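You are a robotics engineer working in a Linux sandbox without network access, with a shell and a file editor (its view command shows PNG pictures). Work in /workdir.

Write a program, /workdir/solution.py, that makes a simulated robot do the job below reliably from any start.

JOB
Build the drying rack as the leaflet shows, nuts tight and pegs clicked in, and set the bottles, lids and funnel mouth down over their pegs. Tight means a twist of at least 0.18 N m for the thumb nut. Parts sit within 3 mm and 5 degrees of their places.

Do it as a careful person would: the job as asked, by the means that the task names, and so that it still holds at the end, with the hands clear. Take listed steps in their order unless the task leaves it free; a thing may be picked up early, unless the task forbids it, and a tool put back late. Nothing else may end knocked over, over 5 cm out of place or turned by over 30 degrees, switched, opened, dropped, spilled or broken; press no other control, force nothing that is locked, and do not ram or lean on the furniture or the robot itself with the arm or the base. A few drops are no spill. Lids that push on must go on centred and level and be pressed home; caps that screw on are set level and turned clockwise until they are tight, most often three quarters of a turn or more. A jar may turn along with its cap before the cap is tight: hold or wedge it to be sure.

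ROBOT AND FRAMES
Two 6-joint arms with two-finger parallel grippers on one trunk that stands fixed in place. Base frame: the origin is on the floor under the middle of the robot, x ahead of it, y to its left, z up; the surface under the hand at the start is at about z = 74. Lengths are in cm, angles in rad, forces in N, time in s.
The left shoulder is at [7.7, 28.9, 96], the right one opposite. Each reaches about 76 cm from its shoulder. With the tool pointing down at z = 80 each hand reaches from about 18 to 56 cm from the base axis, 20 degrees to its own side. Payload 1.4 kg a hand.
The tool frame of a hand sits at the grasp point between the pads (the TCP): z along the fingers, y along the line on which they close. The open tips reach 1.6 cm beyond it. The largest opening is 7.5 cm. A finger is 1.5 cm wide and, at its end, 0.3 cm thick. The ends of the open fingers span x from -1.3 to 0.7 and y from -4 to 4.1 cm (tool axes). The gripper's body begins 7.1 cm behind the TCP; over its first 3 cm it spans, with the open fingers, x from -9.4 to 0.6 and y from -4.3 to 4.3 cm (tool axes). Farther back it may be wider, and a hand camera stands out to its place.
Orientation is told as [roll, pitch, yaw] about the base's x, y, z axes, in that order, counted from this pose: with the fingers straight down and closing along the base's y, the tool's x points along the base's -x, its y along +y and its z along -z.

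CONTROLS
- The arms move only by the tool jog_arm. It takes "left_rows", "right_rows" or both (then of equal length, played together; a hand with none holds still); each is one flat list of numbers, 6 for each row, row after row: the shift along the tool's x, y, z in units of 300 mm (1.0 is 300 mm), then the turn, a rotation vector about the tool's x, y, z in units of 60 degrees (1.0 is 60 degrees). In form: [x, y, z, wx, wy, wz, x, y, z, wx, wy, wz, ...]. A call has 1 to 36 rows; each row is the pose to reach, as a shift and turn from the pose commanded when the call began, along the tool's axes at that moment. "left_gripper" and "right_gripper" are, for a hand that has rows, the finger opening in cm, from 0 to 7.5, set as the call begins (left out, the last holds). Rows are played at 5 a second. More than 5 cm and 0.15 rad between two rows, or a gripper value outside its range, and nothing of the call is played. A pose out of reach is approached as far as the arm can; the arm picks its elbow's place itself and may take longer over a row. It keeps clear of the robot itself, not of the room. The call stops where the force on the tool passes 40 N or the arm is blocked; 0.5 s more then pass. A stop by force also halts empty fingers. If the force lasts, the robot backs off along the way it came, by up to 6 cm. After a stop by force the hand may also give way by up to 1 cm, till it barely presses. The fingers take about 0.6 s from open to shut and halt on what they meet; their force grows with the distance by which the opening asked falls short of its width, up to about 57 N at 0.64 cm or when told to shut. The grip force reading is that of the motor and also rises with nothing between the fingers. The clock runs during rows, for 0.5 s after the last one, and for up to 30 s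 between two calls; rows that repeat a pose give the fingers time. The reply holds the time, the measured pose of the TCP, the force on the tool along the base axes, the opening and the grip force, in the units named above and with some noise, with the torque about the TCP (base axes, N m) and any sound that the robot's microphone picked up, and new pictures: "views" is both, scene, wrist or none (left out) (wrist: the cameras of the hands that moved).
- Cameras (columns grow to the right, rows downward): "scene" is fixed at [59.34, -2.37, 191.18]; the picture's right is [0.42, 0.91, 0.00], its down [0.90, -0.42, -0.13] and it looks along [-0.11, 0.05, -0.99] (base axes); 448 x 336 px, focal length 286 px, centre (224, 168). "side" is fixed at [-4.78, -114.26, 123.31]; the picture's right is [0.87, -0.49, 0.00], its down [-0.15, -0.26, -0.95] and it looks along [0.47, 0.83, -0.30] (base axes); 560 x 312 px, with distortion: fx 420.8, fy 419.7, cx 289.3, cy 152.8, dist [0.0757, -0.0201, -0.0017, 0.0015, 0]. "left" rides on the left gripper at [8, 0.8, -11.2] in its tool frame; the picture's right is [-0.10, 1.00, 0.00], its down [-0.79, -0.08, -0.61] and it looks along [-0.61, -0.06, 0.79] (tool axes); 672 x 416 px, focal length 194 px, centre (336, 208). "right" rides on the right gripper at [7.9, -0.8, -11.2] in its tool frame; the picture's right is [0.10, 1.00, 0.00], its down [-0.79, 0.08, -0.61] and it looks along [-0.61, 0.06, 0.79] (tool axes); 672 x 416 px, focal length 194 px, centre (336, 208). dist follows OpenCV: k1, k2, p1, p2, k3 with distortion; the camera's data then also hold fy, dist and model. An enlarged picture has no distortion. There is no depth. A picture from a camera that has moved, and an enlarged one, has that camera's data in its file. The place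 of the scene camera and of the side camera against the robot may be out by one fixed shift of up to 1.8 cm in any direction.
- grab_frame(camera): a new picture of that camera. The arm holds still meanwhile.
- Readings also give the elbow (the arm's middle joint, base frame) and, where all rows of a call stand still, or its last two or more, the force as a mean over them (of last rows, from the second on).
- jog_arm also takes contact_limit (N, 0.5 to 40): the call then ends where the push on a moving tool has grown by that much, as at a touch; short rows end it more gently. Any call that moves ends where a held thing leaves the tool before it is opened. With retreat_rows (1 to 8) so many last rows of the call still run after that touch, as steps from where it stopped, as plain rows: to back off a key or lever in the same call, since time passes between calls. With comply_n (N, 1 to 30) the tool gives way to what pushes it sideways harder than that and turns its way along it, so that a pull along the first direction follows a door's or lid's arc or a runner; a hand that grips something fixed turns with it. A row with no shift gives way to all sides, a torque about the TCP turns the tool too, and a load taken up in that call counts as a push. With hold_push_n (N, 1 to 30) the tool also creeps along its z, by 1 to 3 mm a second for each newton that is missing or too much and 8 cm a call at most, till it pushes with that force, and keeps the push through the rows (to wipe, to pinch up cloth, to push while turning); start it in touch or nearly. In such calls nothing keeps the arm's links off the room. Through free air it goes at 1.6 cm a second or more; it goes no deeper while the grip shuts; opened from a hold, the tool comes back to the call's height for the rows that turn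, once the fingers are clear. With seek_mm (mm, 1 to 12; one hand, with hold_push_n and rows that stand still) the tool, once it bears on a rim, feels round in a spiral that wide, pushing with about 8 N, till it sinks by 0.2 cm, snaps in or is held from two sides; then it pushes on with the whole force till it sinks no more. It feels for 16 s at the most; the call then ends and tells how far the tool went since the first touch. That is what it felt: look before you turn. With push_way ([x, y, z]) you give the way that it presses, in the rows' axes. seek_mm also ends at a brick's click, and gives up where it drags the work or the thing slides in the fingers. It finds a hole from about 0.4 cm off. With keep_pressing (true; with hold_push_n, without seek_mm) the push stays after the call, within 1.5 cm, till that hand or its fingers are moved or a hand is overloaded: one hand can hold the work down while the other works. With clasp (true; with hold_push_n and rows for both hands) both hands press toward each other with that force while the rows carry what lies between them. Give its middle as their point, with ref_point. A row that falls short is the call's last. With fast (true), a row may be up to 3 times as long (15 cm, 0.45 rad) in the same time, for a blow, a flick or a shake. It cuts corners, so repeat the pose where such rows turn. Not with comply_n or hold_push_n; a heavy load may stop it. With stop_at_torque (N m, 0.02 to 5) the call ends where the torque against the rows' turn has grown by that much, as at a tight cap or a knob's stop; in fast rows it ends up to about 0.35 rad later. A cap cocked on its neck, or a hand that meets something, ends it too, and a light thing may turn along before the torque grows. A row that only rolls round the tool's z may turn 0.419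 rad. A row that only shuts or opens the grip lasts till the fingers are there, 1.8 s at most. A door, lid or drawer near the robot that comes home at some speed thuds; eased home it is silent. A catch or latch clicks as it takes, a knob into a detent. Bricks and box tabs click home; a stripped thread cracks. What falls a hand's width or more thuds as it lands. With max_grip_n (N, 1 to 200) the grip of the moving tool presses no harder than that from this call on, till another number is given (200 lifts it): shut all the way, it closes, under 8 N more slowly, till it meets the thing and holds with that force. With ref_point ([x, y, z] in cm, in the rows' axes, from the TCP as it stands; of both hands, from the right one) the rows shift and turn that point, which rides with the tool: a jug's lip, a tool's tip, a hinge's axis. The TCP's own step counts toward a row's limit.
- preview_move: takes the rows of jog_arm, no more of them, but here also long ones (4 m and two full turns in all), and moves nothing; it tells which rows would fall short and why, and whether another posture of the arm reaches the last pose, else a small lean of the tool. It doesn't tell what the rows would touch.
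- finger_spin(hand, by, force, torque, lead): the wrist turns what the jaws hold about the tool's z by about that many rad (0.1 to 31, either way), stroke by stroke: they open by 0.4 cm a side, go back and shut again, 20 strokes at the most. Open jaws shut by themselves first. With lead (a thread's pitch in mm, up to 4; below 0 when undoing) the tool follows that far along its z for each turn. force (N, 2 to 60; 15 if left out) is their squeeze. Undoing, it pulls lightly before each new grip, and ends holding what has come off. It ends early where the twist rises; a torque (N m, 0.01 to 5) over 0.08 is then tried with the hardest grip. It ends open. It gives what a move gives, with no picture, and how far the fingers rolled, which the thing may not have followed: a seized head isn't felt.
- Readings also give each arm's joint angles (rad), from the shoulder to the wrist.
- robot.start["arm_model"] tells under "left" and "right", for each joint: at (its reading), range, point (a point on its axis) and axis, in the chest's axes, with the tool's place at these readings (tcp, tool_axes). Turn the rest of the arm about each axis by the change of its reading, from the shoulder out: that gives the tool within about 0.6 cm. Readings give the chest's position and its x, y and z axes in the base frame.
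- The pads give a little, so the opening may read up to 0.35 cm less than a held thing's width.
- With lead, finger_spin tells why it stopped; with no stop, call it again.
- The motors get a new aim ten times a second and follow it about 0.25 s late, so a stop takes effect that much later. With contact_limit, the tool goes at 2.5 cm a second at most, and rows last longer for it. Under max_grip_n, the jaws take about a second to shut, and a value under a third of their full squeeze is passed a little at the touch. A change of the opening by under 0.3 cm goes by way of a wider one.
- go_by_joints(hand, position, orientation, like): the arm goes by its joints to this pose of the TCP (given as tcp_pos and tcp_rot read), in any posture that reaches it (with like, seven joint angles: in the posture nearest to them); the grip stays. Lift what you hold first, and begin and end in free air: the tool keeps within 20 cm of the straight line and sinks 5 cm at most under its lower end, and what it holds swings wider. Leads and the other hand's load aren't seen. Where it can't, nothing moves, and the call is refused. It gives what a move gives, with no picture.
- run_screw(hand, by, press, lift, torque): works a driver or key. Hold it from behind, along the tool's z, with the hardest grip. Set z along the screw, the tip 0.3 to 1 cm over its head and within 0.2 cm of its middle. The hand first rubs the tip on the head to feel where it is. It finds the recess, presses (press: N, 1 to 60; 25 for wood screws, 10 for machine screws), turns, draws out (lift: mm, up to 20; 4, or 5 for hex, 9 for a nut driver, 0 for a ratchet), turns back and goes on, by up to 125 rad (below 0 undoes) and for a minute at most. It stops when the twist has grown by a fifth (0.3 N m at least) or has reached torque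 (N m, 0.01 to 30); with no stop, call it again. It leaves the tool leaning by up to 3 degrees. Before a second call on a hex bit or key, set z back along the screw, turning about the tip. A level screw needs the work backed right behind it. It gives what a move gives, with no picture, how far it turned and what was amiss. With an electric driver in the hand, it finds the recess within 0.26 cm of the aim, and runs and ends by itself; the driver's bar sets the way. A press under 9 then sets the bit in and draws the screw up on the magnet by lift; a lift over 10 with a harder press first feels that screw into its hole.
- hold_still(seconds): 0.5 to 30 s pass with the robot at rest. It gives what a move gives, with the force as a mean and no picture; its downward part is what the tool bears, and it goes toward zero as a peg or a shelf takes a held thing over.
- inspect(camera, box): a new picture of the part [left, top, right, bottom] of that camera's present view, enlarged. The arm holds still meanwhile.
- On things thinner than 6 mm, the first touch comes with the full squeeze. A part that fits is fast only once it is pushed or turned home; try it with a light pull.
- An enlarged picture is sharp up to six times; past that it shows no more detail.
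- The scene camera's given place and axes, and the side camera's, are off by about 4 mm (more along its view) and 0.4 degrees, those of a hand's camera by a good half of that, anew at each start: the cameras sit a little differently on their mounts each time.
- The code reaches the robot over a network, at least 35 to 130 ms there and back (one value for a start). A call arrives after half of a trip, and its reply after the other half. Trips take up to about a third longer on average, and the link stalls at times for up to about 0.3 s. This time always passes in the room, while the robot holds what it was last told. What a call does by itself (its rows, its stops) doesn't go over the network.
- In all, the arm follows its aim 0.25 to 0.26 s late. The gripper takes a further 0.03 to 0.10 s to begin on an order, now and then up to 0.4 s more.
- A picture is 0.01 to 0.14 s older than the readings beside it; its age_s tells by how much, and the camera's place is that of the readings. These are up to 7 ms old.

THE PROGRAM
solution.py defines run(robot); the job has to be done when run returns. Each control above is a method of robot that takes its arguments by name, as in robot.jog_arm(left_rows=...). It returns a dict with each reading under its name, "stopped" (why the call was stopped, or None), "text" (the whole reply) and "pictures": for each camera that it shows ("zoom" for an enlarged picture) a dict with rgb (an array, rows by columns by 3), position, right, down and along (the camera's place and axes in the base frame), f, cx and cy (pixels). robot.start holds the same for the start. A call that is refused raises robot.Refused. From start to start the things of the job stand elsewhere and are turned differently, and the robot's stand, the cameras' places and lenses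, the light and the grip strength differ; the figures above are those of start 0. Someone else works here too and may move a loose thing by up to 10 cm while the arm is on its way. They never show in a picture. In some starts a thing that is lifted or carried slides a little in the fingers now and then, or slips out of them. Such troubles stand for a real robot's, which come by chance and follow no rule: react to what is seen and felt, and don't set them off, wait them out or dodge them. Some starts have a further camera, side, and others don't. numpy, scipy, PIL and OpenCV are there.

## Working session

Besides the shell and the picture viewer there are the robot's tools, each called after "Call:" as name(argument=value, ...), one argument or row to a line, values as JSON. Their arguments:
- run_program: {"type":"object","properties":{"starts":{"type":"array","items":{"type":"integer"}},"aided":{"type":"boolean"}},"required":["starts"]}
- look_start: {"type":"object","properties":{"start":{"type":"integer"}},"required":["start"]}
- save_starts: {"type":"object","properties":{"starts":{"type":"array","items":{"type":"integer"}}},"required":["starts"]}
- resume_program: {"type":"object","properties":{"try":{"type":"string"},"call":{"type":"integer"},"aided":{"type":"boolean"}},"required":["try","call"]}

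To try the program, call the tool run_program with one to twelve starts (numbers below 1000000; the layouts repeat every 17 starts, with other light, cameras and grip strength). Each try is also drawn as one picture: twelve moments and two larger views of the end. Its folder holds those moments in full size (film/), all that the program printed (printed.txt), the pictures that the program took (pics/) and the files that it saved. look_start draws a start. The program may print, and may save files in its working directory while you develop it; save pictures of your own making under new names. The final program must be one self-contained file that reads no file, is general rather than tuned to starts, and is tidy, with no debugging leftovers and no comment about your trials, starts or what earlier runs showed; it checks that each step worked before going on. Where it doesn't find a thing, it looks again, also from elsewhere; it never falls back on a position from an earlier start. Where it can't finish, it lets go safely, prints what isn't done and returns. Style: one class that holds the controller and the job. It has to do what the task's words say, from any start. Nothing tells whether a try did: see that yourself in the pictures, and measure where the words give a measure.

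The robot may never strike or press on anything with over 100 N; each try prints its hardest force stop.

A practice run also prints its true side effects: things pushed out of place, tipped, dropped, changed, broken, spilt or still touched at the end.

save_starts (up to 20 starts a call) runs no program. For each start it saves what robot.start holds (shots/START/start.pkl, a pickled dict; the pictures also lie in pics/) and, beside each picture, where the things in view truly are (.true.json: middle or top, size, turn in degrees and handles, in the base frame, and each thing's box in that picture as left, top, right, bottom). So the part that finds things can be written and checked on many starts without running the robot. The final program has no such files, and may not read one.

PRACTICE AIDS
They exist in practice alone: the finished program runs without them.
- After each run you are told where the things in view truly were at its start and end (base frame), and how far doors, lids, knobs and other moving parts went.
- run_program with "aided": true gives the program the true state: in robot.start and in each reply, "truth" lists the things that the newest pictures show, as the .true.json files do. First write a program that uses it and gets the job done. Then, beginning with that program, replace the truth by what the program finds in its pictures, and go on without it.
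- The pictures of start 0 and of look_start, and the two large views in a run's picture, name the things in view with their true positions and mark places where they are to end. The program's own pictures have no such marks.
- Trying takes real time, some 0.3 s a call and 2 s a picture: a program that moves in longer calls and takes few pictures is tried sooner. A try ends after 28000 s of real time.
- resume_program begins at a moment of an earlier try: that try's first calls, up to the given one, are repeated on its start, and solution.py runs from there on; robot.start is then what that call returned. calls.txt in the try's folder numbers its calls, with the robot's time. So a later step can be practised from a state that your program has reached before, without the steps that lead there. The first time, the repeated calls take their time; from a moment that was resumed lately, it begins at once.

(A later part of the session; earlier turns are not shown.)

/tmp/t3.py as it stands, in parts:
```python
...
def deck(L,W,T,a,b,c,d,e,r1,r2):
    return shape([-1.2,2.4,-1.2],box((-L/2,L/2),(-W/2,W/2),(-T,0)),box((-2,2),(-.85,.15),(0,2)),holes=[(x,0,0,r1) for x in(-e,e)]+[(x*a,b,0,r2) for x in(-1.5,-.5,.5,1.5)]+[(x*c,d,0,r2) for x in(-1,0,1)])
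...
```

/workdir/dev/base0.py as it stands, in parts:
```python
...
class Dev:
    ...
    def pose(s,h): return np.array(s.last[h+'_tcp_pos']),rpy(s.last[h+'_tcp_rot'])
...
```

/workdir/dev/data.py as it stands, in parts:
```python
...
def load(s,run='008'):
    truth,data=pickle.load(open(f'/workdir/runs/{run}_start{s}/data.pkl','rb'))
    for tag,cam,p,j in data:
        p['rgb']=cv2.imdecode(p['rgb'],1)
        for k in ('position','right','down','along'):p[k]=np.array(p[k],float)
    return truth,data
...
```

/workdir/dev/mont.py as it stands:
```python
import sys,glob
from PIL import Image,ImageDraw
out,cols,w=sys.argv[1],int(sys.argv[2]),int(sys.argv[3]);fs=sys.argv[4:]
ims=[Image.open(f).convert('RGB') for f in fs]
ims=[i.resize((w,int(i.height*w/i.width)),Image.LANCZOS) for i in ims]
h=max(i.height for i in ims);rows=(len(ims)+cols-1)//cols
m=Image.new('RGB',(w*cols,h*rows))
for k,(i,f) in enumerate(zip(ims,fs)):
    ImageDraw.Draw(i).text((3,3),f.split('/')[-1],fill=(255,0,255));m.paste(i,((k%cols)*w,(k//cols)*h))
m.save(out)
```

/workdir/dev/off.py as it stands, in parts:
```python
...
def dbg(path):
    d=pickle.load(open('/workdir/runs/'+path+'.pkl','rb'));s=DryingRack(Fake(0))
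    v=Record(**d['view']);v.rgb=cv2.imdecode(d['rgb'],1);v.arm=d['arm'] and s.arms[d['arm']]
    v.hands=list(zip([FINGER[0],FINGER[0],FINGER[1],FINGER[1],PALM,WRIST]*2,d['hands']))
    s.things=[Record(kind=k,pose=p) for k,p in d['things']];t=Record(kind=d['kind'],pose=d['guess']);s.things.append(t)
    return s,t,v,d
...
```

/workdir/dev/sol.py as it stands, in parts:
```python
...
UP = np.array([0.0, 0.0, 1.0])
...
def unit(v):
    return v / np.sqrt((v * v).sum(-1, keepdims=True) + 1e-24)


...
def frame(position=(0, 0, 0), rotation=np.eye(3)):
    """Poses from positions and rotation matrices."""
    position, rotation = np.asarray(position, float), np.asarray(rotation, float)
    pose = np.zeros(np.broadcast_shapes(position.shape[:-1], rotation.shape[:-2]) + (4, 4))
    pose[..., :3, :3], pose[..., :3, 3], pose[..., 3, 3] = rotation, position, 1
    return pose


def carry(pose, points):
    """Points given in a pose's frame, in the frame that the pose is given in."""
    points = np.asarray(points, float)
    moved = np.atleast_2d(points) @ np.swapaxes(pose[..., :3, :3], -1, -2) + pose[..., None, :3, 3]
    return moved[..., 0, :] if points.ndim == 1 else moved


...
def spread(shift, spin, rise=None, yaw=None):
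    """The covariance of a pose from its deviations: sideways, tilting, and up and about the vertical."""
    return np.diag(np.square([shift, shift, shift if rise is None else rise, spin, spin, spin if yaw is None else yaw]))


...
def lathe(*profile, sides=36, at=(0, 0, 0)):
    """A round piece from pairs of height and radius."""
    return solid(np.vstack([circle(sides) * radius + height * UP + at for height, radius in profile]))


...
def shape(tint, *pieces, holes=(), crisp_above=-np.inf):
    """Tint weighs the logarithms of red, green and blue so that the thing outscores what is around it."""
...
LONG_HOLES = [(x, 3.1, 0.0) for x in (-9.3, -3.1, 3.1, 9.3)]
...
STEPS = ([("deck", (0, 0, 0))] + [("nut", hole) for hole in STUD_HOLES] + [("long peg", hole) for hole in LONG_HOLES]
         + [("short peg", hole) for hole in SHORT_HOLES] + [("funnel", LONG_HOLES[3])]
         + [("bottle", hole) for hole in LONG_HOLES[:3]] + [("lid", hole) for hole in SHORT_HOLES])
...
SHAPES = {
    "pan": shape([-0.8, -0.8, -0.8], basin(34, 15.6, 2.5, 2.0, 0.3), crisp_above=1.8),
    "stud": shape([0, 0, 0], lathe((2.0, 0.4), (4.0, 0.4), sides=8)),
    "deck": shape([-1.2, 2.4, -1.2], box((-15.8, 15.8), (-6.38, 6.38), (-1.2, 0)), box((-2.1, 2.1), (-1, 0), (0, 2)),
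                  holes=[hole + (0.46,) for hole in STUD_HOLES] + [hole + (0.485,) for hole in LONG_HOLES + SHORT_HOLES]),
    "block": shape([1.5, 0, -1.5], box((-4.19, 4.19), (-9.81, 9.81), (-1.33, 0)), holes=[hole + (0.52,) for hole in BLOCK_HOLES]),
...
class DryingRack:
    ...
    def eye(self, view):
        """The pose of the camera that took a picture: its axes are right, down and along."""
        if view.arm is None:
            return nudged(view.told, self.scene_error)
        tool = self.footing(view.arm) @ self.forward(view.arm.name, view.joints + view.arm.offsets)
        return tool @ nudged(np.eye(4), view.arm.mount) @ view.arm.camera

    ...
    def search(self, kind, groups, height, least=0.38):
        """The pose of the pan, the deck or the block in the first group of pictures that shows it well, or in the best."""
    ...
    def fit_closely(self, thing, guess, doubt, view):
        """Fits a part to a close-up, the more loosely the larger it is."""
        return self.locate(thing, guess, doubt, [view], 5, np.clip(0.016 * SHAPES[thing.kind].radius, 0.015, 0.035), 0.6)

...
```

```bash
cd /workdir; grep -n "LONG_HOLES =\|SHORT_HOLES =\|STUD_HOLES =" src/*.py; cat dev/off.py; cat > dev/x26.py <<'EOF'
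from off import *
import re,glob
T={46:[(0,.1),(-.2,.1),(-.1,0)],48:[(-.2,.2),(-.2,-.1),(0,-.1)],49:[(0,-.1),(-.2,0),(-.1,-.2)],50:[(-.2,0),(0,0),(-.1,0)],51:[(-.1,0)]*3,52:[(0,-.1),(-.1,-.2),(-.1,0)],53:[(.1,.1),(0,0),(-.2,-.1)],56:[(.1,.2),(-.1,0),(0,-.1)],57:[(0,.1),(-.1,0),(0,-.1)],58:[(-.2,.1),(.1,0),(-.3,.1)],59:[(-.2,.1),(-.1,0),(-.1,0)],60:[(-.1,.1),(-.2,0),(-.1,0)]}
import pickle
def cases():
  for st in T:
    last={};step=None
    for l in open(f'/workdir/runs/048_start{st}/out.txt'):
        m=re.search(r'\] STEP (\d+)',l)
        if m: step=int(m[1])
        m=re.search(r'\((\d+)\) check bottle',l)
        if m: last[step]=int(m[1])
    for k in range(3): yield st,k,f'/workdir/runs/048_start{st}/dbg/{last[11+k]:03d}.pkl',np.array(T[st][k])
if __name__=='__main__':
  for st,k,p,t in cases():
    d=pickle.load(open(p,'rb'));deck=[q for n,q in d['things'] if n=='deck'][0]
    place=deck@frame(LONG_HOLES[k]);mid=carry(d['pose'],4.4*UP)-place[:3,3]
    way=carry(d['pose'],8*UP)-d['view']['eye'][:3,3]
    print(st,k,d['arm'],'way',way.round(1),'meas',(mid-4.4*UP).round(2),'lean',np.degrees(d['pose'][:2,2]-deck[:2,2]).round(1),'err',(t-mid[:2]).round(2),round(d['score'],2))
EOF
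dev/py x26.py
```

```text
src/17_shapes.py:54:STUD_HOLES = [(x, 0.0, 0.0) for x in (14.2, -14.2)]
src/17_shapes.py:55:LONG_HOLES = [(x, 3.1, 0.0) for x in (-9.3, -3.1, 3.1, 9.3)]
src/17_shapes.py:56:SHORT_HOLES = [(x, -3.8, 0.0) for x in (-7.0, 0.0, 7.0)]
# offline helpers
import sys,importlib,pickle,time
sys.path.insert(0,'/workdir/dev')
import numpy as np,cv2
from sol import *
import sol,data
np.set_printoptions(precision=2,suppress=True,linewidth=200)
KIND={'drip pan':'pan','peg deck':'deck','wide-mouth bottle':'bottle','deep lid':'lid','small funnel':'funnel','thumb nut':'nut','long peg':'long peg','short peg':'short peg'}
class Fake:
    Refused=Exception
    def __init__(s,start): s.start=pickle.load(open(f'/workdir/shots/{start%17}/start.pkl','rb'))
def rack(start,run='008'):
    s=DryingRack(Fake(start));truth,d=data.load(start,run);views=[]
    for tag,cam,p,j in d:
        a=s.arms.get(cam)
        if a: a.joints,a.play,a.gap=j
        v=s.keep(p,a);v.tag=tag;v.cam=cam;views.append(v)
    return s,truth,views
def tpose(t):
    k=KIND[t['name']];c=np.array(t['centre'],float)
    if k=='pan': return level(c[0],c[1],74,t['yaw']*DEG)
    if k=='deck': return level(c[0],c[1],c[2]-.4,t['yaw']*DEG)
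    if k=='bottle': return along(c+[4.4,0,0],[-1,0,0])
    return level(c[0],c[1],c[2]-SHAPES[k].length/2)
def sig(*a): return np.diag(np.square(np.array(a,float))+1e-8)
def draw(s,view,items,scale=1,crop=None):
    im=view.rgb.copy()
    if scale!=1: im=cv2.resize(im,None,fx=scale,fy=scale,interpolation=cv2.INTER_CUBIC)
    allp=[]
    for th,pose in items:
        P=s.outline(SHAPES[th.kind],pose,view)[0];P=P[~s.covered(view,P,th)]
        for u in s.project(view,P)[0]:
            allp.append(u*scale);cv2.circle(im,tuple(np.rint((u*scale-.5)*16).astype(int)),12,(255,0,255),-1,cv2.LINE_AA,4)
    if crop and allp:
        c=(np.min(allp,0)+np.max(allp,0))/2;h=max(np.ptp(allp,axis=0).max()/2*1.25,20)
        im=cv2.resize(cv2.getRectSubPix(im,(int(2*h),int(2*h)),tuple(c)),(crop,crop),interpolation=cv2.INTER_AREA)
    return im
def stations(V): return [V[:9]]+[V[i:i+3] for i in range(9,len(V),3)]
def calib(s,V,log=False):
    St=stations(V)
    for k in LANDMARK_HEIGHTS:
        t=s.find_landmark(k,St[0])
        if t: s.things.append(t)
        elif log: print('not found',k)
    for sh,sp in ((1,2.5*DEG),(.3,.4*DEG)):
        S=[]
        for st in St: S+=s.sight_landmarks(st,*((sh,sp) if st[0].arm else (.3,.003)))
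        m=s.calibrate(S)
        for v in V: v.eye=s.eye(v)
    return S,m
def cal(st):
    s,truth,V=rack(st);s.scene_error,A,s.things=pickle.load(open(f'/workdir/dev/cal/{st}.pkl','rb'))
    for a,x in zip(s.arms.values(),A): a.offsets,a.base,a.mount=x
    for v in V: v.eye=s.eye(v)
    T={t['name']:t for t in truth};s.fix=s.things[0].pose@invert(tpose(T['drip pan']))
    return s,truth,V
ALL=(0,1,2,3,5,6,8,10,12,13,15,16)
def dbg(path):
    d=pickle.load(open('/workdir/runs/'+path+'.pkl','rb'));s=DryingRack(Fake(0))
    v=Record(**d['view']);v.rgb=cv2.imdecode(d['rgb'],1);v.arm=d['arm'] and s.arms[d['arm']]
    v.hands=list(zip([FINGER[0],FINGER[0],FINGER[1],FINGER[1],PALM,WRIST]*2,d['hands']))
    s.things=[Record(kind=k,pose=p) for k,p in d['things']];t=Record(kind=d['kind'],pose=d['guess']);s.things.append(t)
    return s,t,v,d
def fixtrays(s):
    for t,k in zip([t for t in s.things if t.kind=='tray'],('deck tray','block tray')): t.kind=k
def state(path):
    s=DryingRack(Fake(0));s.__dict__.update(pickle.load(open('/workdir/runs/'+path,'rb')));fixtrays(s);return s
def survey(run):
    s=state(run+'/state_survey.pkl');s.arms,s.scene_error,s.things,V=pickle.load(open('/workdir/runs/'+run+'/survey.pkl','rb'))
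    s.pan=s.things[1];fixtrays(s)
    for v in V: v.rgb=cv2.imdecode(v.rgb,1)
    return s,V
DryingRack.log=lambda s,*a:None
DryingRack.show=lambda s,*a:None
46 0 left way [12.8 -6.9 -2.6] meas [ 0.07  0.12 -0.02] lean [ 0.5 -0.1] err [-0.07 -0.02] 0.57
46 1 left way [13.2 -1.   0.2] meas [-0.06  0.03 -0.04] lean [-0.7 -0.1] err [-0.14  0.07] 0.66
46 2 right way [ 7.8 10.8 -4.2] meas [ 0.02  0.11 -0.04] lean [0.7 1.1] err [-0.12 -0.11] 0.48
48 0 left way [11.5 -7.6 -2.7] meas [ 0.    0.1  -0.03] lean [-0.1  0.3] err [-0.2  0.1] 0.48
48 1 right way [10.   8.7 -2.6] meas [-0.09 -0.   -0.01] lean [-0.5 -0.3] err [-0.11 -0.1 ] 0.54
48 2 right way [ 8.8 10.3 -3.6] meas [ 0.06  0.05 -0.07] lean [0.1 0.3] err [-0.06 -0.15] 0.51
49 0 left way [13.4 -5.4 -2.4] meas [ 0.03 -0.09 -0.  ] lean [ 0.6 -0.1] err [-0.03 -0.01] 0.62
49 1 left way [14.5  0.1  1. ] meas [-0.06 -0.06 -0.03] lean [-1.7 -0.2] err [-0.14  0.06] 0.66
49 2 left way [13.6  6.  -1.3] meas [-0.05 -0.03  0.03] lean [1.1 0.4] err [-0.05 -0.17] 0.56
50 0 left way [13.5 -1.4 -2.4] meas [-0.08 -0.   -0.  ] lean [ 0.7 -0. ] err [-0.12  0.  ] 0.56
50 1 left way [  7.   -7.1 -14.1] meas [ 0.1   0.03 -0.12] lean [ 0.3 -0.1] err [-0.1  -0.03] 0.68
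50 2 left way [13.2 -1.2  0.6] meas [-0.02  0.07  0.05] lean [-0.3 -0. ] err [-0.08 -0.07] 0.67
51 0 left way [ 11.5  -4.3 -11.4] meas [ 0.03 -0.13 -0.1 ] lean [ 1.2 -0.4] err [-0.13  0.13] 0.69
51 1 left way [14.  -2.5 -4.2] meas [-0.01 -0.05  0.03] lean [ 1.8 -0.3] err [-0.09  0.05] 0.57
51 2 right way [  0.7   4.5 -17.4] meas [-0.12  0.   -0.27] lean [ 0.2 -0.1] err [ 0.02 -0.  ] 0.6
52 0 right way [  5.7  -3.3 -16.9] meas [-0.   -0.1  -0.16] lean [0.1 0.2] err [ 0. -0.] 0.75
52 1 right way [  4.9  12.  -10.3] meas [-0.07 -0.01 -0.13] lean [ 0.3 -0.1] err [-0.03 -0.19] 0.51
52 2 right way [  0.4   3.  -18.1] meas [-0.07  0.02 -0.36] lean [ 0.4 -0. ] err [-0.03 -0.02] 0.7
53 0 left way [  1.   -0.2 -17.7] meas [ 0.04  0.08 -0.4 ] lean [0.8 0.6] err [0.06 0.02] 0.9
53 1 left way [  5.8 -10.1 -12.2] meas [ 0.05 -0.1  -0.12] lean [ 0.4 -0.7] err [-0.05  0.1 ] 0.64
53 2 right way [  0.4   3.4 -17.7] meas [-0.11 -0.11 -0.32] lean [0.1 0.1] err [-0.09  0.01] 0.7
56 0 left way [  0.7  -0.2 -18.5] meas [ 0.06  0.15 -0.35] lean [0.8 1.1] err [0.04 0.05] 0.91
56 1 left way [  6.6  -5.7 -15.6] meas [ 0.01 -0.05 -0.12] lean [ 0.2 -0.1] err [-0.11  0.05] 0.71
56 2 left way [  7.  -12.4  -5.4] meas [ 0.01 -0.02  0.01] lean [ 0.2 -0.6] err [-0.01 -0.08] 0.68
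57 0 left way [  0.9  -0.5 -17.7] meas [-0.05  0.08 -0.4 ] lean [0.8 0.6] err [0.05 0.02] 0.87
57 1 left way [14.4 -2.4 -4. ] meas [-0.01  0.01  0.02] lean [ 1.7 -0.5] err [-0.09 -0.01] 0.61
57 2 right way [11.   8.4 -7. ] meas [-0.    0.09 -0.11] lean [0.9 0.5] err [ 0.   -0.19] 0.5
58 0 left way [  8.5  -4.9 -14.4] meas [-0.16  0.07 -0.18] lean [0.9 0. ] err [-0.04  0.03] 0.71
58 1 left way [  7.3  -8.7 -12.8] meas [ 0.06 -0.09 -0.08] lean [0.  0.1] err [0.04 0.09] 0.7
58 2 left way [13.3 -2.3  0.9] meas [-0.06 -0.03 -0.01] lean [-1.3  0.3] err [-0.24  0.13] 0.62
59 0 left way [  0.9  -0.8 -17.7] meas [-0.12  0.11 -0.34] lean [-0.2 -0.4] err [-0.08 -0.01] 0.9
59 1 left way [  3.4 -12.4  -9.9] meas [ 0.06 -0.1  -0.04] lean [ 0.2 -1.1] err [-0.16  0.1 ] 0.58
59 2 right way [ 9.1 10.6 -7.9] meas [ 0.04  0.11 -0.11] lean [1.3 0.8] err [-0.14 -0.11] 0.52
60 0 left way [  0.7  -0.7 -17.9] meas [-0.06  0.07 -0.4 ] lean [ 0.7 -0.3] err [-0.04  0.03] 0.89
60 1 left way [14.4 -2.4 -5.1] meas [-0.1   0.01 -0.02] lean [ 1.6 -0.4] err [-0.1  -0.01] 0.54
60 2 right way [  1.    3.1 -17.6] meas [-0.1   0.02 -0.41] lean [1.  0.3] err [-0.   -0.02] 0.69
```

```bash
cd /workdir; cat > dev/x27.py <<'EOF'
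from off import *
from x26 import cases
C=[(st,k,dbg(p[len('/workdir/runs/'):-4]),t) for st,k,p,t in cases()]
for r0,r1,rn,top in ((2.12,2.115,1.48,1.8),(2.1,2.095,1.48,1.8),(2.095,2.085,1.47,1.8),(2.09,2.08,1.465,1.8),(2.095,2.075,1.47,1.8),(2.08,2.075,1.46,1.8)):
    SHAPES['bottle']=shape([-2.5,0.5,2.0],lathe((0,rn),(1.14,rn)),lathe((1.04,rn),(2.04,r0),(8.58,r1),(8.8,top)))
    E=[]
    for st,k,(s,th,v,d),t in C:
        deck=[q for n,q in d['things'] if n=='deck'][0];place=deck@frame(LONG_HOLES[k])
        f=s.fit_closely(th,d['guess'],spread(0.15,0.03,0.2),v)
        mid=carry(f.pose,4.4*UP)-place[:3,3]-4.4*UP;way=carry(f.pose,8*UP)-v.eye[:3,3]
        u=unit(way[:2]);e=mid[:2]-t
        E.append([e@u,e[0]*u[1]-e[1]*u[0],mid[2],np.linalg.norm(way[:2])>5,f.score,e[0],e[1]])
    E=np.array(E);side=E[:,3]>0
    print(r0,r1,rn,'side along %.3f sd %.3f across %.3f sd %.3f z %.2f'%(E[side,0].mean(),E[side,0].std(),E[side,1].mean(),E[side,1].std(),E[side,2].mean()),'top z %.2f'%E[~side,2].mean(),'score %.3f'%E[:,4].mean(),'xy',E[:,5:].mean(0),np.sqrt((E[:,5:]**2).sum(1).mean()).round(3))
EOF
dev/py x27.py
```

```text
2.12 2.115 1.48 side along 0.110 sd 0.069 across -0.016 sd 0.064 z -0.05 top z -0.36 score 0.652 xy [0.07 0.01] 0.129
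2.1 2.095 1.48 side along 0.015 sd 0.056 across -0.017 sd 0.063 z -0.01 top z -0.21 score 0.657 xy [0.01 0.01] 0.081
2.095 2.085 1.47 side along -0.016 sd 0.059 across -0.016 sd 0.063 z 0.01 top z -0.13 score 0.654 xy [-0.01  0.01] 0.083
2.09 2.08 1.465 side along -0.045 sd 0.051 across -0.015 sd 0.063 z 0.02 top z -0.09 score 0.655 xy [-0.03  0.01] 0.087
2.095 2.075 1.47 side along -0.040 sd 0.061 across -0.016 sd 0.063 z 0.04 top z -0.05 score 0.652 xy [-0.02  0.01] 0.09
2.08 2.075 1.46 side along -0.069 sd 0.053 across -0.015 sd 0.063 z 0.05 top z -0.04 score 0.647 xy [-0.04  0.01] 0.1
```

```bash
cd /workdir; cat > dev/x28.py <<'EOF'
from off import *
import re
D={46:"46.4 11.3 46.4 5.1 46.5 -1.1 46.5 -7.2 39.6 9 39.7 2 39.6 -5 46.6 -7.2",48:"46.4 6.1 46.3 -.1 46.3 -6.3 46.3 -12.5 39.4 3.8 39.4 -3.2 39.4 -10.2 46.3 -12.5",49:"46.4 16.1 46.4 9.9 46.4 3.7 46.4 -2.5 39.6 13.8 39.6 6.7 39.5 -.2 46.4 -2.5",
50:"46.3 16.2 46.3 10 46.3 3.8 46.4 -2.4 39.3 13.9 39.5 6.8 39.2 -.1 46.5 -2.5",51:"56.1 16.3 56.1 10.1 56 3.9 56 -2.2 49.1 14.1 49.1 7.1 49 -.1 56.1 -2.3",52:"51.3 6.4 51.4 .2 51.4 -6 51.4 -12.2 44.5 4 44.6 -3 44.5 -10 51.5 -12.3",
53:"52.3 16 52.1 9.8 51.9 3.6 51.6 -2.6 45.3 13.9 45.1 7 44.8 0 51.7 -2.7",56:"41.3 11.3 41.3 5.1 41.2 -1.1 41.1 -7.2 34.3 9.1 34.4 2.1 34.2 -5 41.2 -7.2",57:"57.1 16.2 56.7 10 56.2 3.8 55.9 -2.4 50 14.4 49.7 7.4 49.2 .3 55.8 -2.3",
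58:"46.4 11.3 46.4 5.1 46.5 -1.1 46.5 -7.3 39.6 9 39.6 2 39.5 -4.9 46.6 -7.2",59:"56.2 11.3 56.2 5.1 56.2 -1.1 56.2 -7.3 49.3 8.9 49.4 1.9 49.2 -5.2 56.4 -7.3",60:"56.1 16.2 56.1 10 56.1 3.8 56.1 -2.4 49.2 13.9 49.1 6.9 49 -.2 56.1 -2.4"}
C=[]
for st,txt in D.items():
    P=np.array(txt.split(),float).reshape(-1,2);c=P[:4].mean(0);u=unit(np.array([-3,-1,1,3])@(P[:4]-c));R=np.array([u,[-u[1],u[0]]]).T
    last={}
    for l in open(f'/workdir/runs/048_start{st}/out.txt'):
        m=re.search(r'\] STEP (\d+)',l)
        if m: step=int(m[1])
        m=re.search(r'\((\d+)\) check (lid|funnel)',l)
        if m: last[step]=int(m[1])
    for step,p in zip((14,15,16,10),P[4:]):
        hole=STEPS[step][1];t=p-(c+R@(np.array(hole[:2])-[0,3.1]))
        C.append((st,step,dbg(f'048_start{st}/dbg/{last[step]:03d}'),t))
print('true offsets lid',np.sort([np.linalg.norm(c[3]) for c in C if c[1]>10]).round(2)[-8:],'funnel',np.sort([np.linalg.norm(c[3]) for c in C if c[1]==10]).round(2)[-4:])
for kind,k in [('lid',k) for k in (1.01,1,.99,.98,.97)]+[('funnel',k) for k in (1.01,1,.99)]:
    SHAPES['lid']=shape([-1.0,-0.6,1.6],lathe((0,1.77*k),(2.52,1.77*k),(2.68,1.64*k)))
    SHAPES['funnel']=shape([1.6,-1.0,-0.6],lathe((0,2.8*k),(0.58,2.71*k),(3.6,0.845*k)),lathe((3.5,0.845*k),(6.6,0.742*k)))
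    E=[]
    for st,step,(s,th,v,d),t in C:
        if th.kind!=kind: continue
        deck=[q for n,q in d['things'] if n=='deck'][0];place=deck@frame(STEPS[step][1]);h=SHAPES[kind].length/2
        f=s.fit_closely(th,d['guess'],spread(0.15,0.03,0.2),v)
        mid=carry(f.pose,h*UP)-place[:3,3]-h*UP;way=f.pose[:3,3]-v.eye[:3,3]
        u=unit(way[:2]);e=mid[:2]-t
        E.append([e@u,e[0]*u[1]-e[1]*u[0],mid[2],np.linalg.norm(way[:2])>5,f.score,e[0],e[1]])
    E=np.array(E);side=E[:,3]>0
    print(kind,k,side.sum(),'side along %.3f sd %.3f across %.3f sd %.3f z %.2f'%(E[side,0].mean(),E[side,0].std(),E[side,1].mean(),E[side,1].std(),E[side,2].mean()),'top z',E[~side,2].round(2)[:5],'score %.3f'%E[:,4].mean(),'xy',E[:,5:].mean(0),np.sqrt((E[:,5:]**2).sum(1).mean()).round(3))
EOF
dev/py x28.py
```

```text
true offsets lid [0.14 0.14 0.15 0.17 0.2  0.22 0.22 0.26] funnel [0.13 0.13 0.16 0.2 ]
lid 1.01 36 side along 0.078 sd 0.072 across -0.020 sd 0.047 z -0.04 top z [] score 0.795 xy [0.06 0.03] 0.118
lid 1 36 side along -0.010 sd 0.073 across -0.020 sd 0.047 z 0.05 top z [] score 0.793 xy [-0.01  0.03] 0.089
lid 0.99 36 side along -0.097 sd 0.073 across -0.019 sd 0.047 z 0.13 top z [] score 0.781 xy [-0.08  0.04] 0.131
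lid 0.98 36 side along -0.181 sd 0.074 across -0.019 sd 0.047 z 0.22 top z [] score 0.758 xy [-0.15  0.05] 0.202
lid 0.97 36 side along -0.268 sd 0.073 across -0.017 sd 0.048 z 0.30 top z [] score 0.734 xy [-0.22  0.05] 0.282
funnel 1.01 12 side along 0.073 sd 0.038 across 0.010 sd 0.040 z -0.11 top z [] score 0.879 xy [ 0.05 -0.05] 0.092
funnel 1 12 side along -0.030 sd 0.047 across 0.010 sd 0.040 z -0.03 top z [] score 0.879 xy [-0.02  0.01] 0.07
funnel 0.99 12 side along -0.135 sd 0.056 across 0.010 sd 0.040 z 0.05 top z [] score 0.850 xy [-0.1   0.07] 0.152
```

```bash
cd /workdir; F='True \[\| False \[\|still there\|~\|travel\|trim\|again\|SAVED\|held \|twist'; grep -v "$F" runs/048_start53/out.txt | sed -n '/STEP 0/,/STEP 2/p' | cut -c1-170 | head -90
```

```text
[71s #70] STEP 0 deck
[107s #72] (1) pan pan score 0.94 73 moved [ 0.06 0.08 0.01 0.35 -0.06 -0.05]
[107s #72] move deck left 0.3 final [46.44 35.18 75.81] [[ 0. 0. -1. ] [-0.25 -0.5 1.95]]
[112s #74] (2) examine deck score 0.82 124 moved [ 0.02 0.03 -0.03 0.03 0.11 0.15]
[115s #77] (3) examine deck score 0.72 114 moved [-0.02 -0.03 0.01 -0.05 -0.15 -0.06]
[117s #78] at grasp [ 0.01 -0. 0.03]
[119s #79] shut 1.17 1.0
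[120s #80] shut 1.17 1.0
[122s #82] (4) gauge deck score 0.88 111 moved [0.1 0.11 0.04 0.11 0.03 0.09]
[122s #82] move deck left 0.1 final [46.12 35.12 78.66] [[-0. -0.01 -1. ] [-0.36 -0.61 1.87]]
[122s #83] (5) pan pan score 0.83 70 moved [-0.16 -0.26 0.31 -0.07 0.02 -0.01]
[128s #85] (6) gauge deck score 0.93 111 moved [ 0. 0. -0. -0.01 0.11 0.04]
[130s #87] (7) gauge deck score 0.93 111 moved [-0. -0. -0. -0. 0.01 0.01]
[135s #88] tapped 0.08 [-0.19 0.16 2.19 0.17 0.39 0.38]
[139s #89] tapped 0.18 [-0.2 0.13 0.36 0.41 1.07 0.19]
[139s #90] unsteady [0.01 0.06 0.19]
[140s #92] unsteady [-0.05 -0.02 -0.19]
[141s #94] (8) gauge deck score 0.87 111 moved [ 0. 0.01 -0.14 0.38 0. 0.01]
[141s #94] found at [48.75 7.27] -89.975 [48.95 7.13] -90.166
[141s #94] ends [0.02 0.41]
[144s #96] down [-0.04 0.06 -0.16 -0.07 -0.31 0.1 ]
[150s #101] seated [(np.float64(0.81), 119), (np.float64(0.93), 52)] [-0.1 0.04 2.75 0. -0. 0. ]
[150s #101] STEP 1 nut
[150s #101] move nut right 1.4 final [ 48.08 -42.77 74.03] [[ 0.26 0. -0.97] [-0.14 0. 2.16]]
[161s #104] (9) examine nut score 0.63 94 moved [ 0.44 -0.13 -0.19 -0.36 -0.95 16.8 ]
[164s #107] (10) examine nut score 0.53 94 moved [-0.03 0.02 0.02 -0.04 0.02 16.78]
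[167s #109] at grasp [-0.04 -0.06 0.12]
[169s #110] shut 2.6 2.74
[171s #111] shut 2.48 2.74
[173s #113] (11) gauge nut score 0.53 77 moved [-0.06 0.07 -0.05 0.37 0.41 -0.07]
[173s #113] move nut right 0.6 final [ 48.58 -43.01 77.25] [[ 0.27 -0. -0.96] [-0.06 0.03 2.09]]
[181s #117] (12) gauge nut score 0.71 78 moved [-0.04 -0.02 0.04 -0.25 0.16 -0.06]
[181s #117] (13) rack deck score 0.73 260 moved [ 0.04 0.12 0.04 -0.13 -0.21 -0.03]
[181s #117] miss 3.0 [ 0.37 0.19 0.32 0.52 -0.83 -0.07]
[183s #120] (14) gauge nut score 0.67 78 moved [-0.01 -0.01 0.01 -0.15 0.03 -0.06]
[183s #120] (15) rack deck score 0.71 232 moved [-0.01 0.01 0.02 0.06 0.26 0.02]
[183s #120] miss 1.7 [ 0.25 0.02 0.47 0.32 -0.32 -0.12]
[188s #121] tapped 0.08 [-0.03 0.05 0.58 -0.24 -0.02 -0.02]
[194s #127] (16) rack deck score 0.81 230 moved [-0.05 0.01 0.03 -0.03 0.02 -0.17]
[194s #127] (17) check nut score 0.65 94 moved [-0. -0.03 0.02 0.53 -0.15 -0.42]
[194s #127] sits nut [ 0.16 -0.11 0.54] [-0.37 -0.2 ]
[194s #127] middle [ 0.16 -0.11 1.34] [ 0.19 -0.03]
[194s #127] stroke right 225.0 [[ 0.13 0. -0.99] [-0.19 0. 2.03]]
[198s #130] (18) rack deck score 0.05 245 moved [ 0.54 0.32 0.04 0.35 -0.38 -0.26]
[198s #130] (19) rack deck score 0.18 301 moved [-1.43 -0.11 -0.87 -1.14 0.55 -0.11]
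[198s #130] (20) rack deck score 0.16 293 moved [-1.41 -0.14 -0.77 -0.74 0.41 -0.22]
[198s #130] MISHAP the rack is not where it was
[267s #200] STEP 1 nut
[267s #200] stroke right 225.0 [[ 0.13 0. -0.99] [-0.19 0. 2.03]]
[279s #203] (21) rack deck score 0.72 249 moved [ 0.43 0.3 0.09 -0.18 -0.09 0.04]
[296s #209] stroked 2.69 225.0 [ 0.13 -0.21 0.1 ] [-3.7 -2.2 -0.1]
[318s #220] stroked 2.69 450.0 [-0.03 -0.09 0.1 ] [ 2.9 -0.2 1.2]
[340s #229] stroked 2.69 675.0 [-0.02 -0.06 0.09] [5.5 2.4 0.8]
[353s #236] (22) rack deck score 0.02 230 moved [-0.26 -0.01 0.07 0.47 0.24 0.26]
[353s #236] (23) rack deck score 0.03 226 moved [ 0.79 -0.11 0.03 0.27 -0.19 -0.84]
[353s #236] (24) rack deck score 0.18 335 moved [-2.68 -1.75 -0.6 -0.59 -1.01 -0.25]
[353s #236] MISHAP the rack is not where it was
[399s #279] unsteady [-0.07 -0.05 -0.15]
[428s #308] search block 0.787
[428s #308] STEP 1 nut
[428s #308] stroke right 225.0 [[ 0.13 0. -0.99] [-0.19 0. 2.03]]
[454s #311] (25) rack deck score 0.64 251 moved [ 0.57 0.34 0.18 0.09 -0.25 0.06]
[470s #317] stroked 2.69 900.0 [ 0.18 -0.5 0.1 ] [7.7 2.6 0.8]
[492s #327] stroked 2.69 1125.0 [ 0.03 -0.12 0.1 ] [-0.7 -0.4 1. ]
[514s #337] stroked 2.69 1350.0 [-0.06 -0.03 0.09] [6.7 1.7 0.2]
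[528s #344] (26) rack deck score 0.03 226 moved [ 0.47 -0.25 -0.18 -0.28 -0.26 -0.06]
[528s #344] (27) rack deck score 0.03 226 moved [-0.53 0.72 0.1 0.48 0.16 -0.14]
[528s #344] (28) rack deck score 0.2 303 moved [-2.87 -2.12 -0.71 -1.37 -1.04 -0.18]
[528s #344] MISHAP the rack is not where it was
[599s #414] STEP 1 nut
[599s #414] stroke right 225.0 [[ 0.13 0. -0.99] [-0.19 0. 2.03]]
[614s #417] (29) rack deck score 0.71 239 moved [ 0.46 0.3 0.11 -0.07 -0.04 0.04]
[634s #426] stroked 2.67 1575.0 [-0.19 0.14 0.13] [-4. -2.5 1.2]
[655s #435] stroked 2.67 1800.0 [ 0.07 -0.5 0.06] [1.6 0.8 0. ]
[696s #460] stroked 2.67 2028.271 [-0.05 0. 0.07] [6.2 2.1 3.7]
[710s #467] (30) rack deck score 0.05 222 moved [ 0.61 -0.06 -0.12 0.07 -0.18 -0.76]
[710s #467] (31) rack deck score 0.19 255 moved [-1.24 -0.96 -0.19 -0. 0.41 -0.46]
[710s #467] (32) rack deck score 0.38 182 moved [-1.31 -1.17 -1.23 -1.04 0.57 -0.38]
[736s #484] stroked 2.53 2095.88 [-0.3 0.51 0.42] [ 1.2 -0.2 10.9]
[742s #490] (33) rack deck score 0.57 218 moved [ 1.64 0.86 1.16 1.18 -0.66 -2.22]
[742s #490] (34) check nut score 0.54 94 moved [ 0.19 -0.05 -0.08 -0.23 -0.32 -0.38]
[742s #490] sits nut [ 0.04 0.19 -0.08] [-0.22 -0.33]
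[742s #490] middle [0.04 0.18 0.72] [ 0.18 -0.05]
[742s #490] STEP 2 nut
```

```bash
cd /workdir; R=runs/048_start53/dbg; python3 dev/mont.py /tmp/m.png 2 672 $R/018.jpg $R/021.jpg $R/022.jpg $R/032.jpg; grep '~\|travel' runs/048_start53/out.txt | awk -F'[][s]' '$2>=190 && $2<=200 || $2>=268 && $2<=280|| $2>=340 && $2<=354' | cut -c1-330; cat src/30_arm.py
```

```text
[194s #125] ~ right 6.0 2 [ 0.05 -0.13 0.88 -0.54 0.01 -0.07 -0.06 -1.89 -3.44 5.25 0.02 -0.05 0. 0. 0. -0. 0. -0. 0.03 0.02 0.09 -0.04 0.01 -0.01 27.69 54.69 -30.58 55.19 -0.63 -1.79] [-1. -1. -1. 1. 0. -1.]
[194s #127] travel right 2 2.0 [ 28. 67. -55. 76. -1. -2.]
[198s #128] ~ right 20.0 4 [ -0.62 -0.77 2.33 -1.22 0.06 -0.32 0.27 12.46 -23.86 19.93 0.1 -0.37 0. 0. 0. -0. 0. -0. 0.03 0.03 0.04 -0.09 0.01 -0.01 27.91 67.28 -55.32 75.67 -0.54 -2.09] [ 1. 1. -1. 1. 1. -1.]
[279s #201] ~ right 20.0 4 [ -0.23 0.33 0.67 -0.24 0.01 0.46 93.43 80.18 -72.6 2.78 -0.65 -2.13 -0. -0. -0. -0. 0. 0. -0. -0.07 -0.01 -0.14 0.06 0.06 27.81 65.74 -52.11 74.01 -0.54 -2.09] [ 1. 1. -1. 1. -1. -1.]
[348s #233] ~ right 6.0 2 [ -0.03 -1.39 -0.07 0.29 -0.24 0.06 -0.37 0.09 -7.03 6.86 0.01 -0.05 -0. -0. -0. -0. 0. 0. -0.03 -0.03 -0.05 -0.15 0.04 0.08 27.54 69.27 -58.42 76.59 -0.47 -2.04] [-1. 1. -1. 1. 1. -1.]
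[348s #233] travel right 3 2.0 [ 28. 69. -58. 77. -1. -2.]
[353s #234] ~ right 20.0 4 [ -0.62 -2.54 3.12 -1.9 0.41 -1.02 0.3 -1.62 -0.06 0.68 -0.31 0.08 -0. -0. -0. -0. 0. 0. -0.03 -0.03 -0.05 -0.12 0.04 0.08 27.88 69.05 -58.4 76.98 -0.55 -2.02] [ 1. 1. -1. 1. -1. 1.]
    # ------------------------------------------------------------------ kinematics

    @staticmethod
    def joint_frames(hand, joints):
        """The frames of the six joints and, last, of the tool. Works on stacks of postures."""
        joints = np.asarray(joints, float)
        pose, frames = frame([6, 30 * SIDE[hand], 96]), []
        for index, axis in enumerate(JOINT_AXES):
            link = frame(np.broadcast_to(LINKS[index], joints.shape[:-1] + (3,)))
            a, b = (axis + 1) % 3, (axis + 2) % 3
            link[..., a, a] = link[..., b, b] = np.cos(joints[..., index])
            link[..., b, a] = np.sin(joints[..., index])
            link[..., a, b] = -link[..., b, a]
            pose = pose @ link
            frames.append(pose)
        return frames + [pose @ FLANGE]

    def forward(self, hand, joints):
        return self.joint_frames(hand, joints)[-1]

    @staticmethod
    def inverse(hand, tool):
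        """The joint angles that give tool poses, and how far these keep from the joints' ends."""
        wrist = (tool @ invert(FLANGE))[..., :3, 3] - [6, 30 * SIDE[hand], 96]
        yaw = np.arctan2(wrist[..., 1], wrist[..., 0])
        cos, sin = np.cos(yaw), np.sin(yaw)
        x, y, z = (tool[..., :3, index] for index in range(3))
        swing = np.arcsin(np.clip(cos * z[..., 1] - sin * z[..., 0], -1, 1))
        pitch = np.arctan2(-z[..., 2], cos * z[..., 0] + sin * z[..., 1])
        normal = np.stack([np.sin(pitch) * cos, np.sin(pitch) * sin, np.cos(pitch)], -1)
        roll = np.arctan2((y * normal).sum(-1), -(x * normal).sum(-1))
        out = np.hypot(wrist[..., 0], wrist[..., 1]) - LINKS[1, 0] - LINKS[4, 0] * np.cos(pitch)
        high = wrist[..., 2] + LINKS[4, 0] * np.sin(pitch)
        upper, lower = np.linalg.norm(LINKS[2:4], axis=1)
        bend = np.arccos(np.clip((out ** 2 + high ** 2 - upper ** 2 - lower ** 2) / (2 * upper * lower), -1, 1))
        shoulder = np.arctan2(out, high) - np.arctan2(lower * np.sin(bend), upper + lower * np.cos(bend))
        elbow = bend - np.arctan2(LINKS[3, 0], LINKS[3, 2])
        joints = np.stack([yaw, shoulder, elbow, pitch - shoulder - elbow, swing, roll], -1)
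        return joints, np.minimum(joints - JOINT_LOW, JOINT_HIGH - joints).min(-1)

    def jacobian(self, hand, joints, point):
        """Shift (cm) of a point given in the tool's frame, and the tool's turn, per rad of each joint."""
        frames = self.joint_frames(hand, joints)
        axes = np.array([frames[index][:3, axis] for index, axis in enumerate(JOINT_AXES)])
        levers = carry(frames[6], point) - np.array([pose[:3, 3] for pose in frames[:6]])
        return np.hstack([np.cross(axes, levers), axes]).T

    def loads(self, hand, joints):
        """The torque of the arm's own weight on each joint."""
        frames = self.joint_frames(hand, joints)
        origins = [pose[..., :3, 3] for pose in frames]
        middles = [(origins[index] + origins[index + 1]) / 2 for index in range(5)]
        middles.append(carry(frames[5], [7, 0, 0]))
        torques = []
        for index, axis in enumerate(JOINT_AXES):
            moment = sum(LINK_MASSES[k] * (middles[k] - origins[index]) for k in range(index, 6))
            torques.append((np.cross(moment, -0.0981 * UP) * frames[index][..., :3, axis]).sum(-1))
        return np.stack(torques, -1)

    def true_joints(self, arm, joints):
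        return joints + arm.offsets + FLEX * self.loads(arm.name, joints) + np.eye(6)[0] * arm.play

    @staticmethod
    def footing(arm):
        """What takes an arm from where it is told to stand to where it truly stands."""
        foot = frame([6, 30 * SIDE[arm.name], 96])
        return nudged(foot, arm.base + BASE_TILT) @ invert(foot)

    def tool(self, arm, joints=None):
        """Where the tool truly is, now or at these joint readings."""
        return self.footing(arm) @ self.forward(arm.name, self.true_joints(arm, arm.joints if joints is None else joints))

    def joints_for(self, arm, tool):
        """The joint readings at which the tool truly has these poses, and their room to the ends."""
        joints, room = self.inverse(arm.name, invert(self.footing(arm)) @ tool)
        joints = joints - arm.offsets - FLEX * self.loads(arm.name, joints)
        return joints, np.minimum(room + 0.05, np.minimum(joints - JOINT_LOW, JOINT_HIGH - joints).min(-1))

    # ------------------------------------------------------------------ motion

    def note_joints(self, arm, joints):
        arm.play = np.clip(arm.play - (joints[0] - arm.joints[0]), -YAW_PLAY, YAW_PLAY)
        arm.joints = joints

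    def read(self, reply):
        """Takes in the readings of a reply."""
        self.reply = reply if "time_s" in reply else self.reply
        self.heard += "".join(line for line in reply["text"].lower().splitlines() if "heard" in line)
        for name, arm in self.arms.items():
            if name + "_tcp_pos" in reply:
                rotation = Rotation.from_euler("xyz", reply[name + "_tcp_rot"]).as_matrix() @ FINGERS_DOWN
                self.note_joints(arm, self.inverse(name, frame(reply[name + "_tcp_pos"], rotation))[0])
                arm.gap, arm.angles = reply[name + "_finger_gap"], reply[name + "_joint angles"]
                arm.force = np.array(reply[name + "_ft_force"])
                arm.moment = np.array(reply[name + "_moment"])
        return reply

    def play(self, arm, commands, grip=None, **options):
        """Sends joint commands, one a row, as rows of jog_arm. Tells whether all of them ran."""
        commands = np.clip(np.atleast_2d(commands), JOINT_LOW, JOINT_HIGH)
        poses = self.forward(arm.name, np.vstack([arm.command, commands]))
        steps = difference(poses[1:], poses[:-1])
        pieces = np.ceil(np.maximum(np.linalg.norm(steps[:, :3], axis=1) / 4.8,
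                                    np.linalg.norm(steps[:, 3:], axis=1) / 0.144) + 1e-6).astype(int)
        commands = np.vstack([np.linspace(a, b, count + 1)[1:] for a, b, count
                              in zip(np.vstack([arm.command, commands]), commands, pieces)])
        if grip is not None:
            options[arm.name + "_gripper"] = float(np.clip(grip, 0, 7.5))
        while len(commands):
            poses = invert(self.forward(arm.name, arm.command)) @ self.forward(arm.name, commands[:36])
            rows = difference(poses, np.eye(4))
            far = np.flatnonzero(np.linalg.norm(rows[:, 3:], axis=1) > 2.7)
            rows = rows[:far[0]] if len(far) else rows
            options[arm.name + "_rows"] = (rows / np.repeat([30, 60 * DEG], 3)).ravel().tolist()
            reply = self.read(self.robot.jog_arm(**options))
            arm.command, commands = commands[len(rows) - 1], commands[len(rows):]
            if reply["stopped"] or "out of reach" in reply["text"]:
                self.log("STOP", reply["stopped"], "|", [line for line in reply["text"].splitlines() if "reach" in line or "stop" in line])
                arm.command, arm.lean, arm.adrift = arm.joints.copy(), np.zeros(6), True
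                if "stop_at_torque" in options:
                    return False
                raise Mishap(reply["stopped"] or "a pose was out of reach")
        return True

    def bands(self, arm, joints):
        """By how much friction makes each joint trail its command."""
        return DEAD_BAND + LOAD_BAND * np.abs(self.loads(arm.name, joints)) + arm.drag

    def follow(self, arm, path, speed=20.0, grip=None, rest=0, push=None, **options):
        """Moves through postures, easing in and out, with the command led ahead of the friction.

        Where it rests at the end, it learns from its miss what the robot holds as commanded, and the friction.
        Push is a point on the tool and the downward forces there at the start and the end, in N.
        """
        path = np.vstack([arm.joints, path])
        dense = np.vstack([path[:1]] + [np.linspace(a, b, 7)[1:] for a, b in zip(path, path[1:])])
        poses = self.forward(arm.name, dense)
        steps = difference(poses[1:], poses[:-1])
        clock = np.r_[0, np.cumsum(1e-6 + np.maximum(np.linalg.norm(steps[:, :3], axis=1) / speed,
                                                     np.linalg.norm(steps[:, 3:], axis=1) / 0.68))]
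        ramp = min(0.5, clock[-1])
        times = np.linspace(0, clock[-1] + ramp, int(np.ceil((clock[-1] + ramp) * 5)) + 1)[1:]
        done = (times ** 2 - np.maximum(times - ramp, 0) ** 2 - np.maximum(times - clock[-1], 0) ** 2) / (2 * ramp)
        wanted = np.stack([np.interp(done, clock, dense[:, index]) for index in range(6)], 1)
        commands, turning_point, lean = [], arm.joints.copy(), arm.lean.copy()
        for joints, band in zip(wanted, self.bands(arm, wanted)):
            moved = np.abs(joints - turning_point) > 0.035 * DEG
            lean = np.where(moved, np.sign(joints - turning_point), lean)
            turning_point = np.where(moved, joints, turning_point)
            commands.append(joints + lean * band)
        commands = np.array(commands + commands[-1:] * rest)
        if push is not None:
            forces = np.interp(np.arange(1, len(commands) + 1), [0, max(1, len(commands) - 1)], push[1:])
            for command, force in zip(commands, forces):
                command += force * self.torques(arm, command, push[0]) / STIFFNESS
        if not self.play(arm, commands, grip, **options):
            return False
        arm.lean = lean
        if push is None and rest:
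            miss = np.clip(wanted[-1] - arm.joints, -0.7 * DEG, 0.7 * DEG) * (np.abs(path[-1] - path[0]) > 0.5 * DEG)
            self.log("~", arm.name, speed, rest, np.degrees([wanted[-1] - arm.joints, path[-1] - path[0], 0 * arm.drag, arm.drag, wanted[-1]]).ravel(), lean)
            arm.command, arm.drag = arm.command - 0.22 * miss, arm.drag + 0.08 * miss * lean
        return True

    def line(self, arm, goal, start=None):
        """The postures on a straight way of the tool."""
        start = self.tool(arm) if start is None else start
        step = difference(goal, start)
        count = 1 + int(np.linalg.norm(step[:3]) / 1.5 + np.linalg.norm(step[3:]) / 0.15)
        path = self.joints_for(arm, nudged(start, np.arange(1, count + 1)[:, None] / count * step))[0]
        shift = path[-1, 0] - arm.joints[0] - arm.play
        path[:, 0] -= -np.sign(shift) * YAW_PLAY if abs(shift) > 0.035 * DEG else arm.play
        return path

    def slide(self, arm, goal, speed=8.0, **options):
        return self.follow(arm, self.line(arm, goal), speed, **options)

    def settle(self, arm, goal, within=0.08):
        """Goes straight to a goal in free air. The wrist, which sticks least, then trims the place of what the hand holds."""
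        path, point = self.line(arm, goal), np.zeros(3) if arm.held is None else arm.held.grip[:3, 3]
        self.follow(arm, path, 6.0, rest=1)
        for _ in range(3):
            miss = carry(goal - self.tool(arm), point) * [1, 1, 0.5]
            self.log("trim", miss)
            if np.linalg.norm(miss[:2]) < within:
                break
            slopes, step = self.jacobian(arm.name, arm.joints, point)[:3, 3:5] * [[1], [1], [0.5]], np.zeros(6)
            step[3:5] = np.clip(np.linalg.lstsq(slopes, miss, rcond=None)[0], -1.2 * DEG, 1.2 * DEG)
            arm.lean = np.sign(step) * (np.abs(step) > 0.1 * DEG)
            path[-1, 3:5] = (arm.joints + step + 0.8 * arm.lean * self.bands(arm, arm.joints))[3:5]
            self.play(arm, [path[-1]] * 2)

    def torques(self, arm, joints, point):
        """The joints' torques with which a point on the tool presses down with 1 N."""
        return -self.jacobian(arm.name, joints, point)[2] / 100

    def fingers(self, arm, gap, squeeze=200):
        self.play(arm, [arm.command] * 2, gap, max_grip_n=squeeze)

    def anchor(self, arm):
        """Makes the pose that the robot holds as commanded known again. Only in free air."""
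        tool = self.forward(arm.name, arm.joints)
        angles = Rotation.from_matrix(tool[:3, :3] @ FINGERS_DOWN).as_euler("xyz")
        command = arm.joints.copy()
        try:
            self.read(self.robot.go_by_joints(hand=arm.name, position=tool[:3, 3].tolist(), orientation=angles.tolist(),
                                              like=arm.angles))
        except self.robot.Refused:
            return
        arm.command, arm.lean, arm.adrift = command, np.zeros(6), False
```

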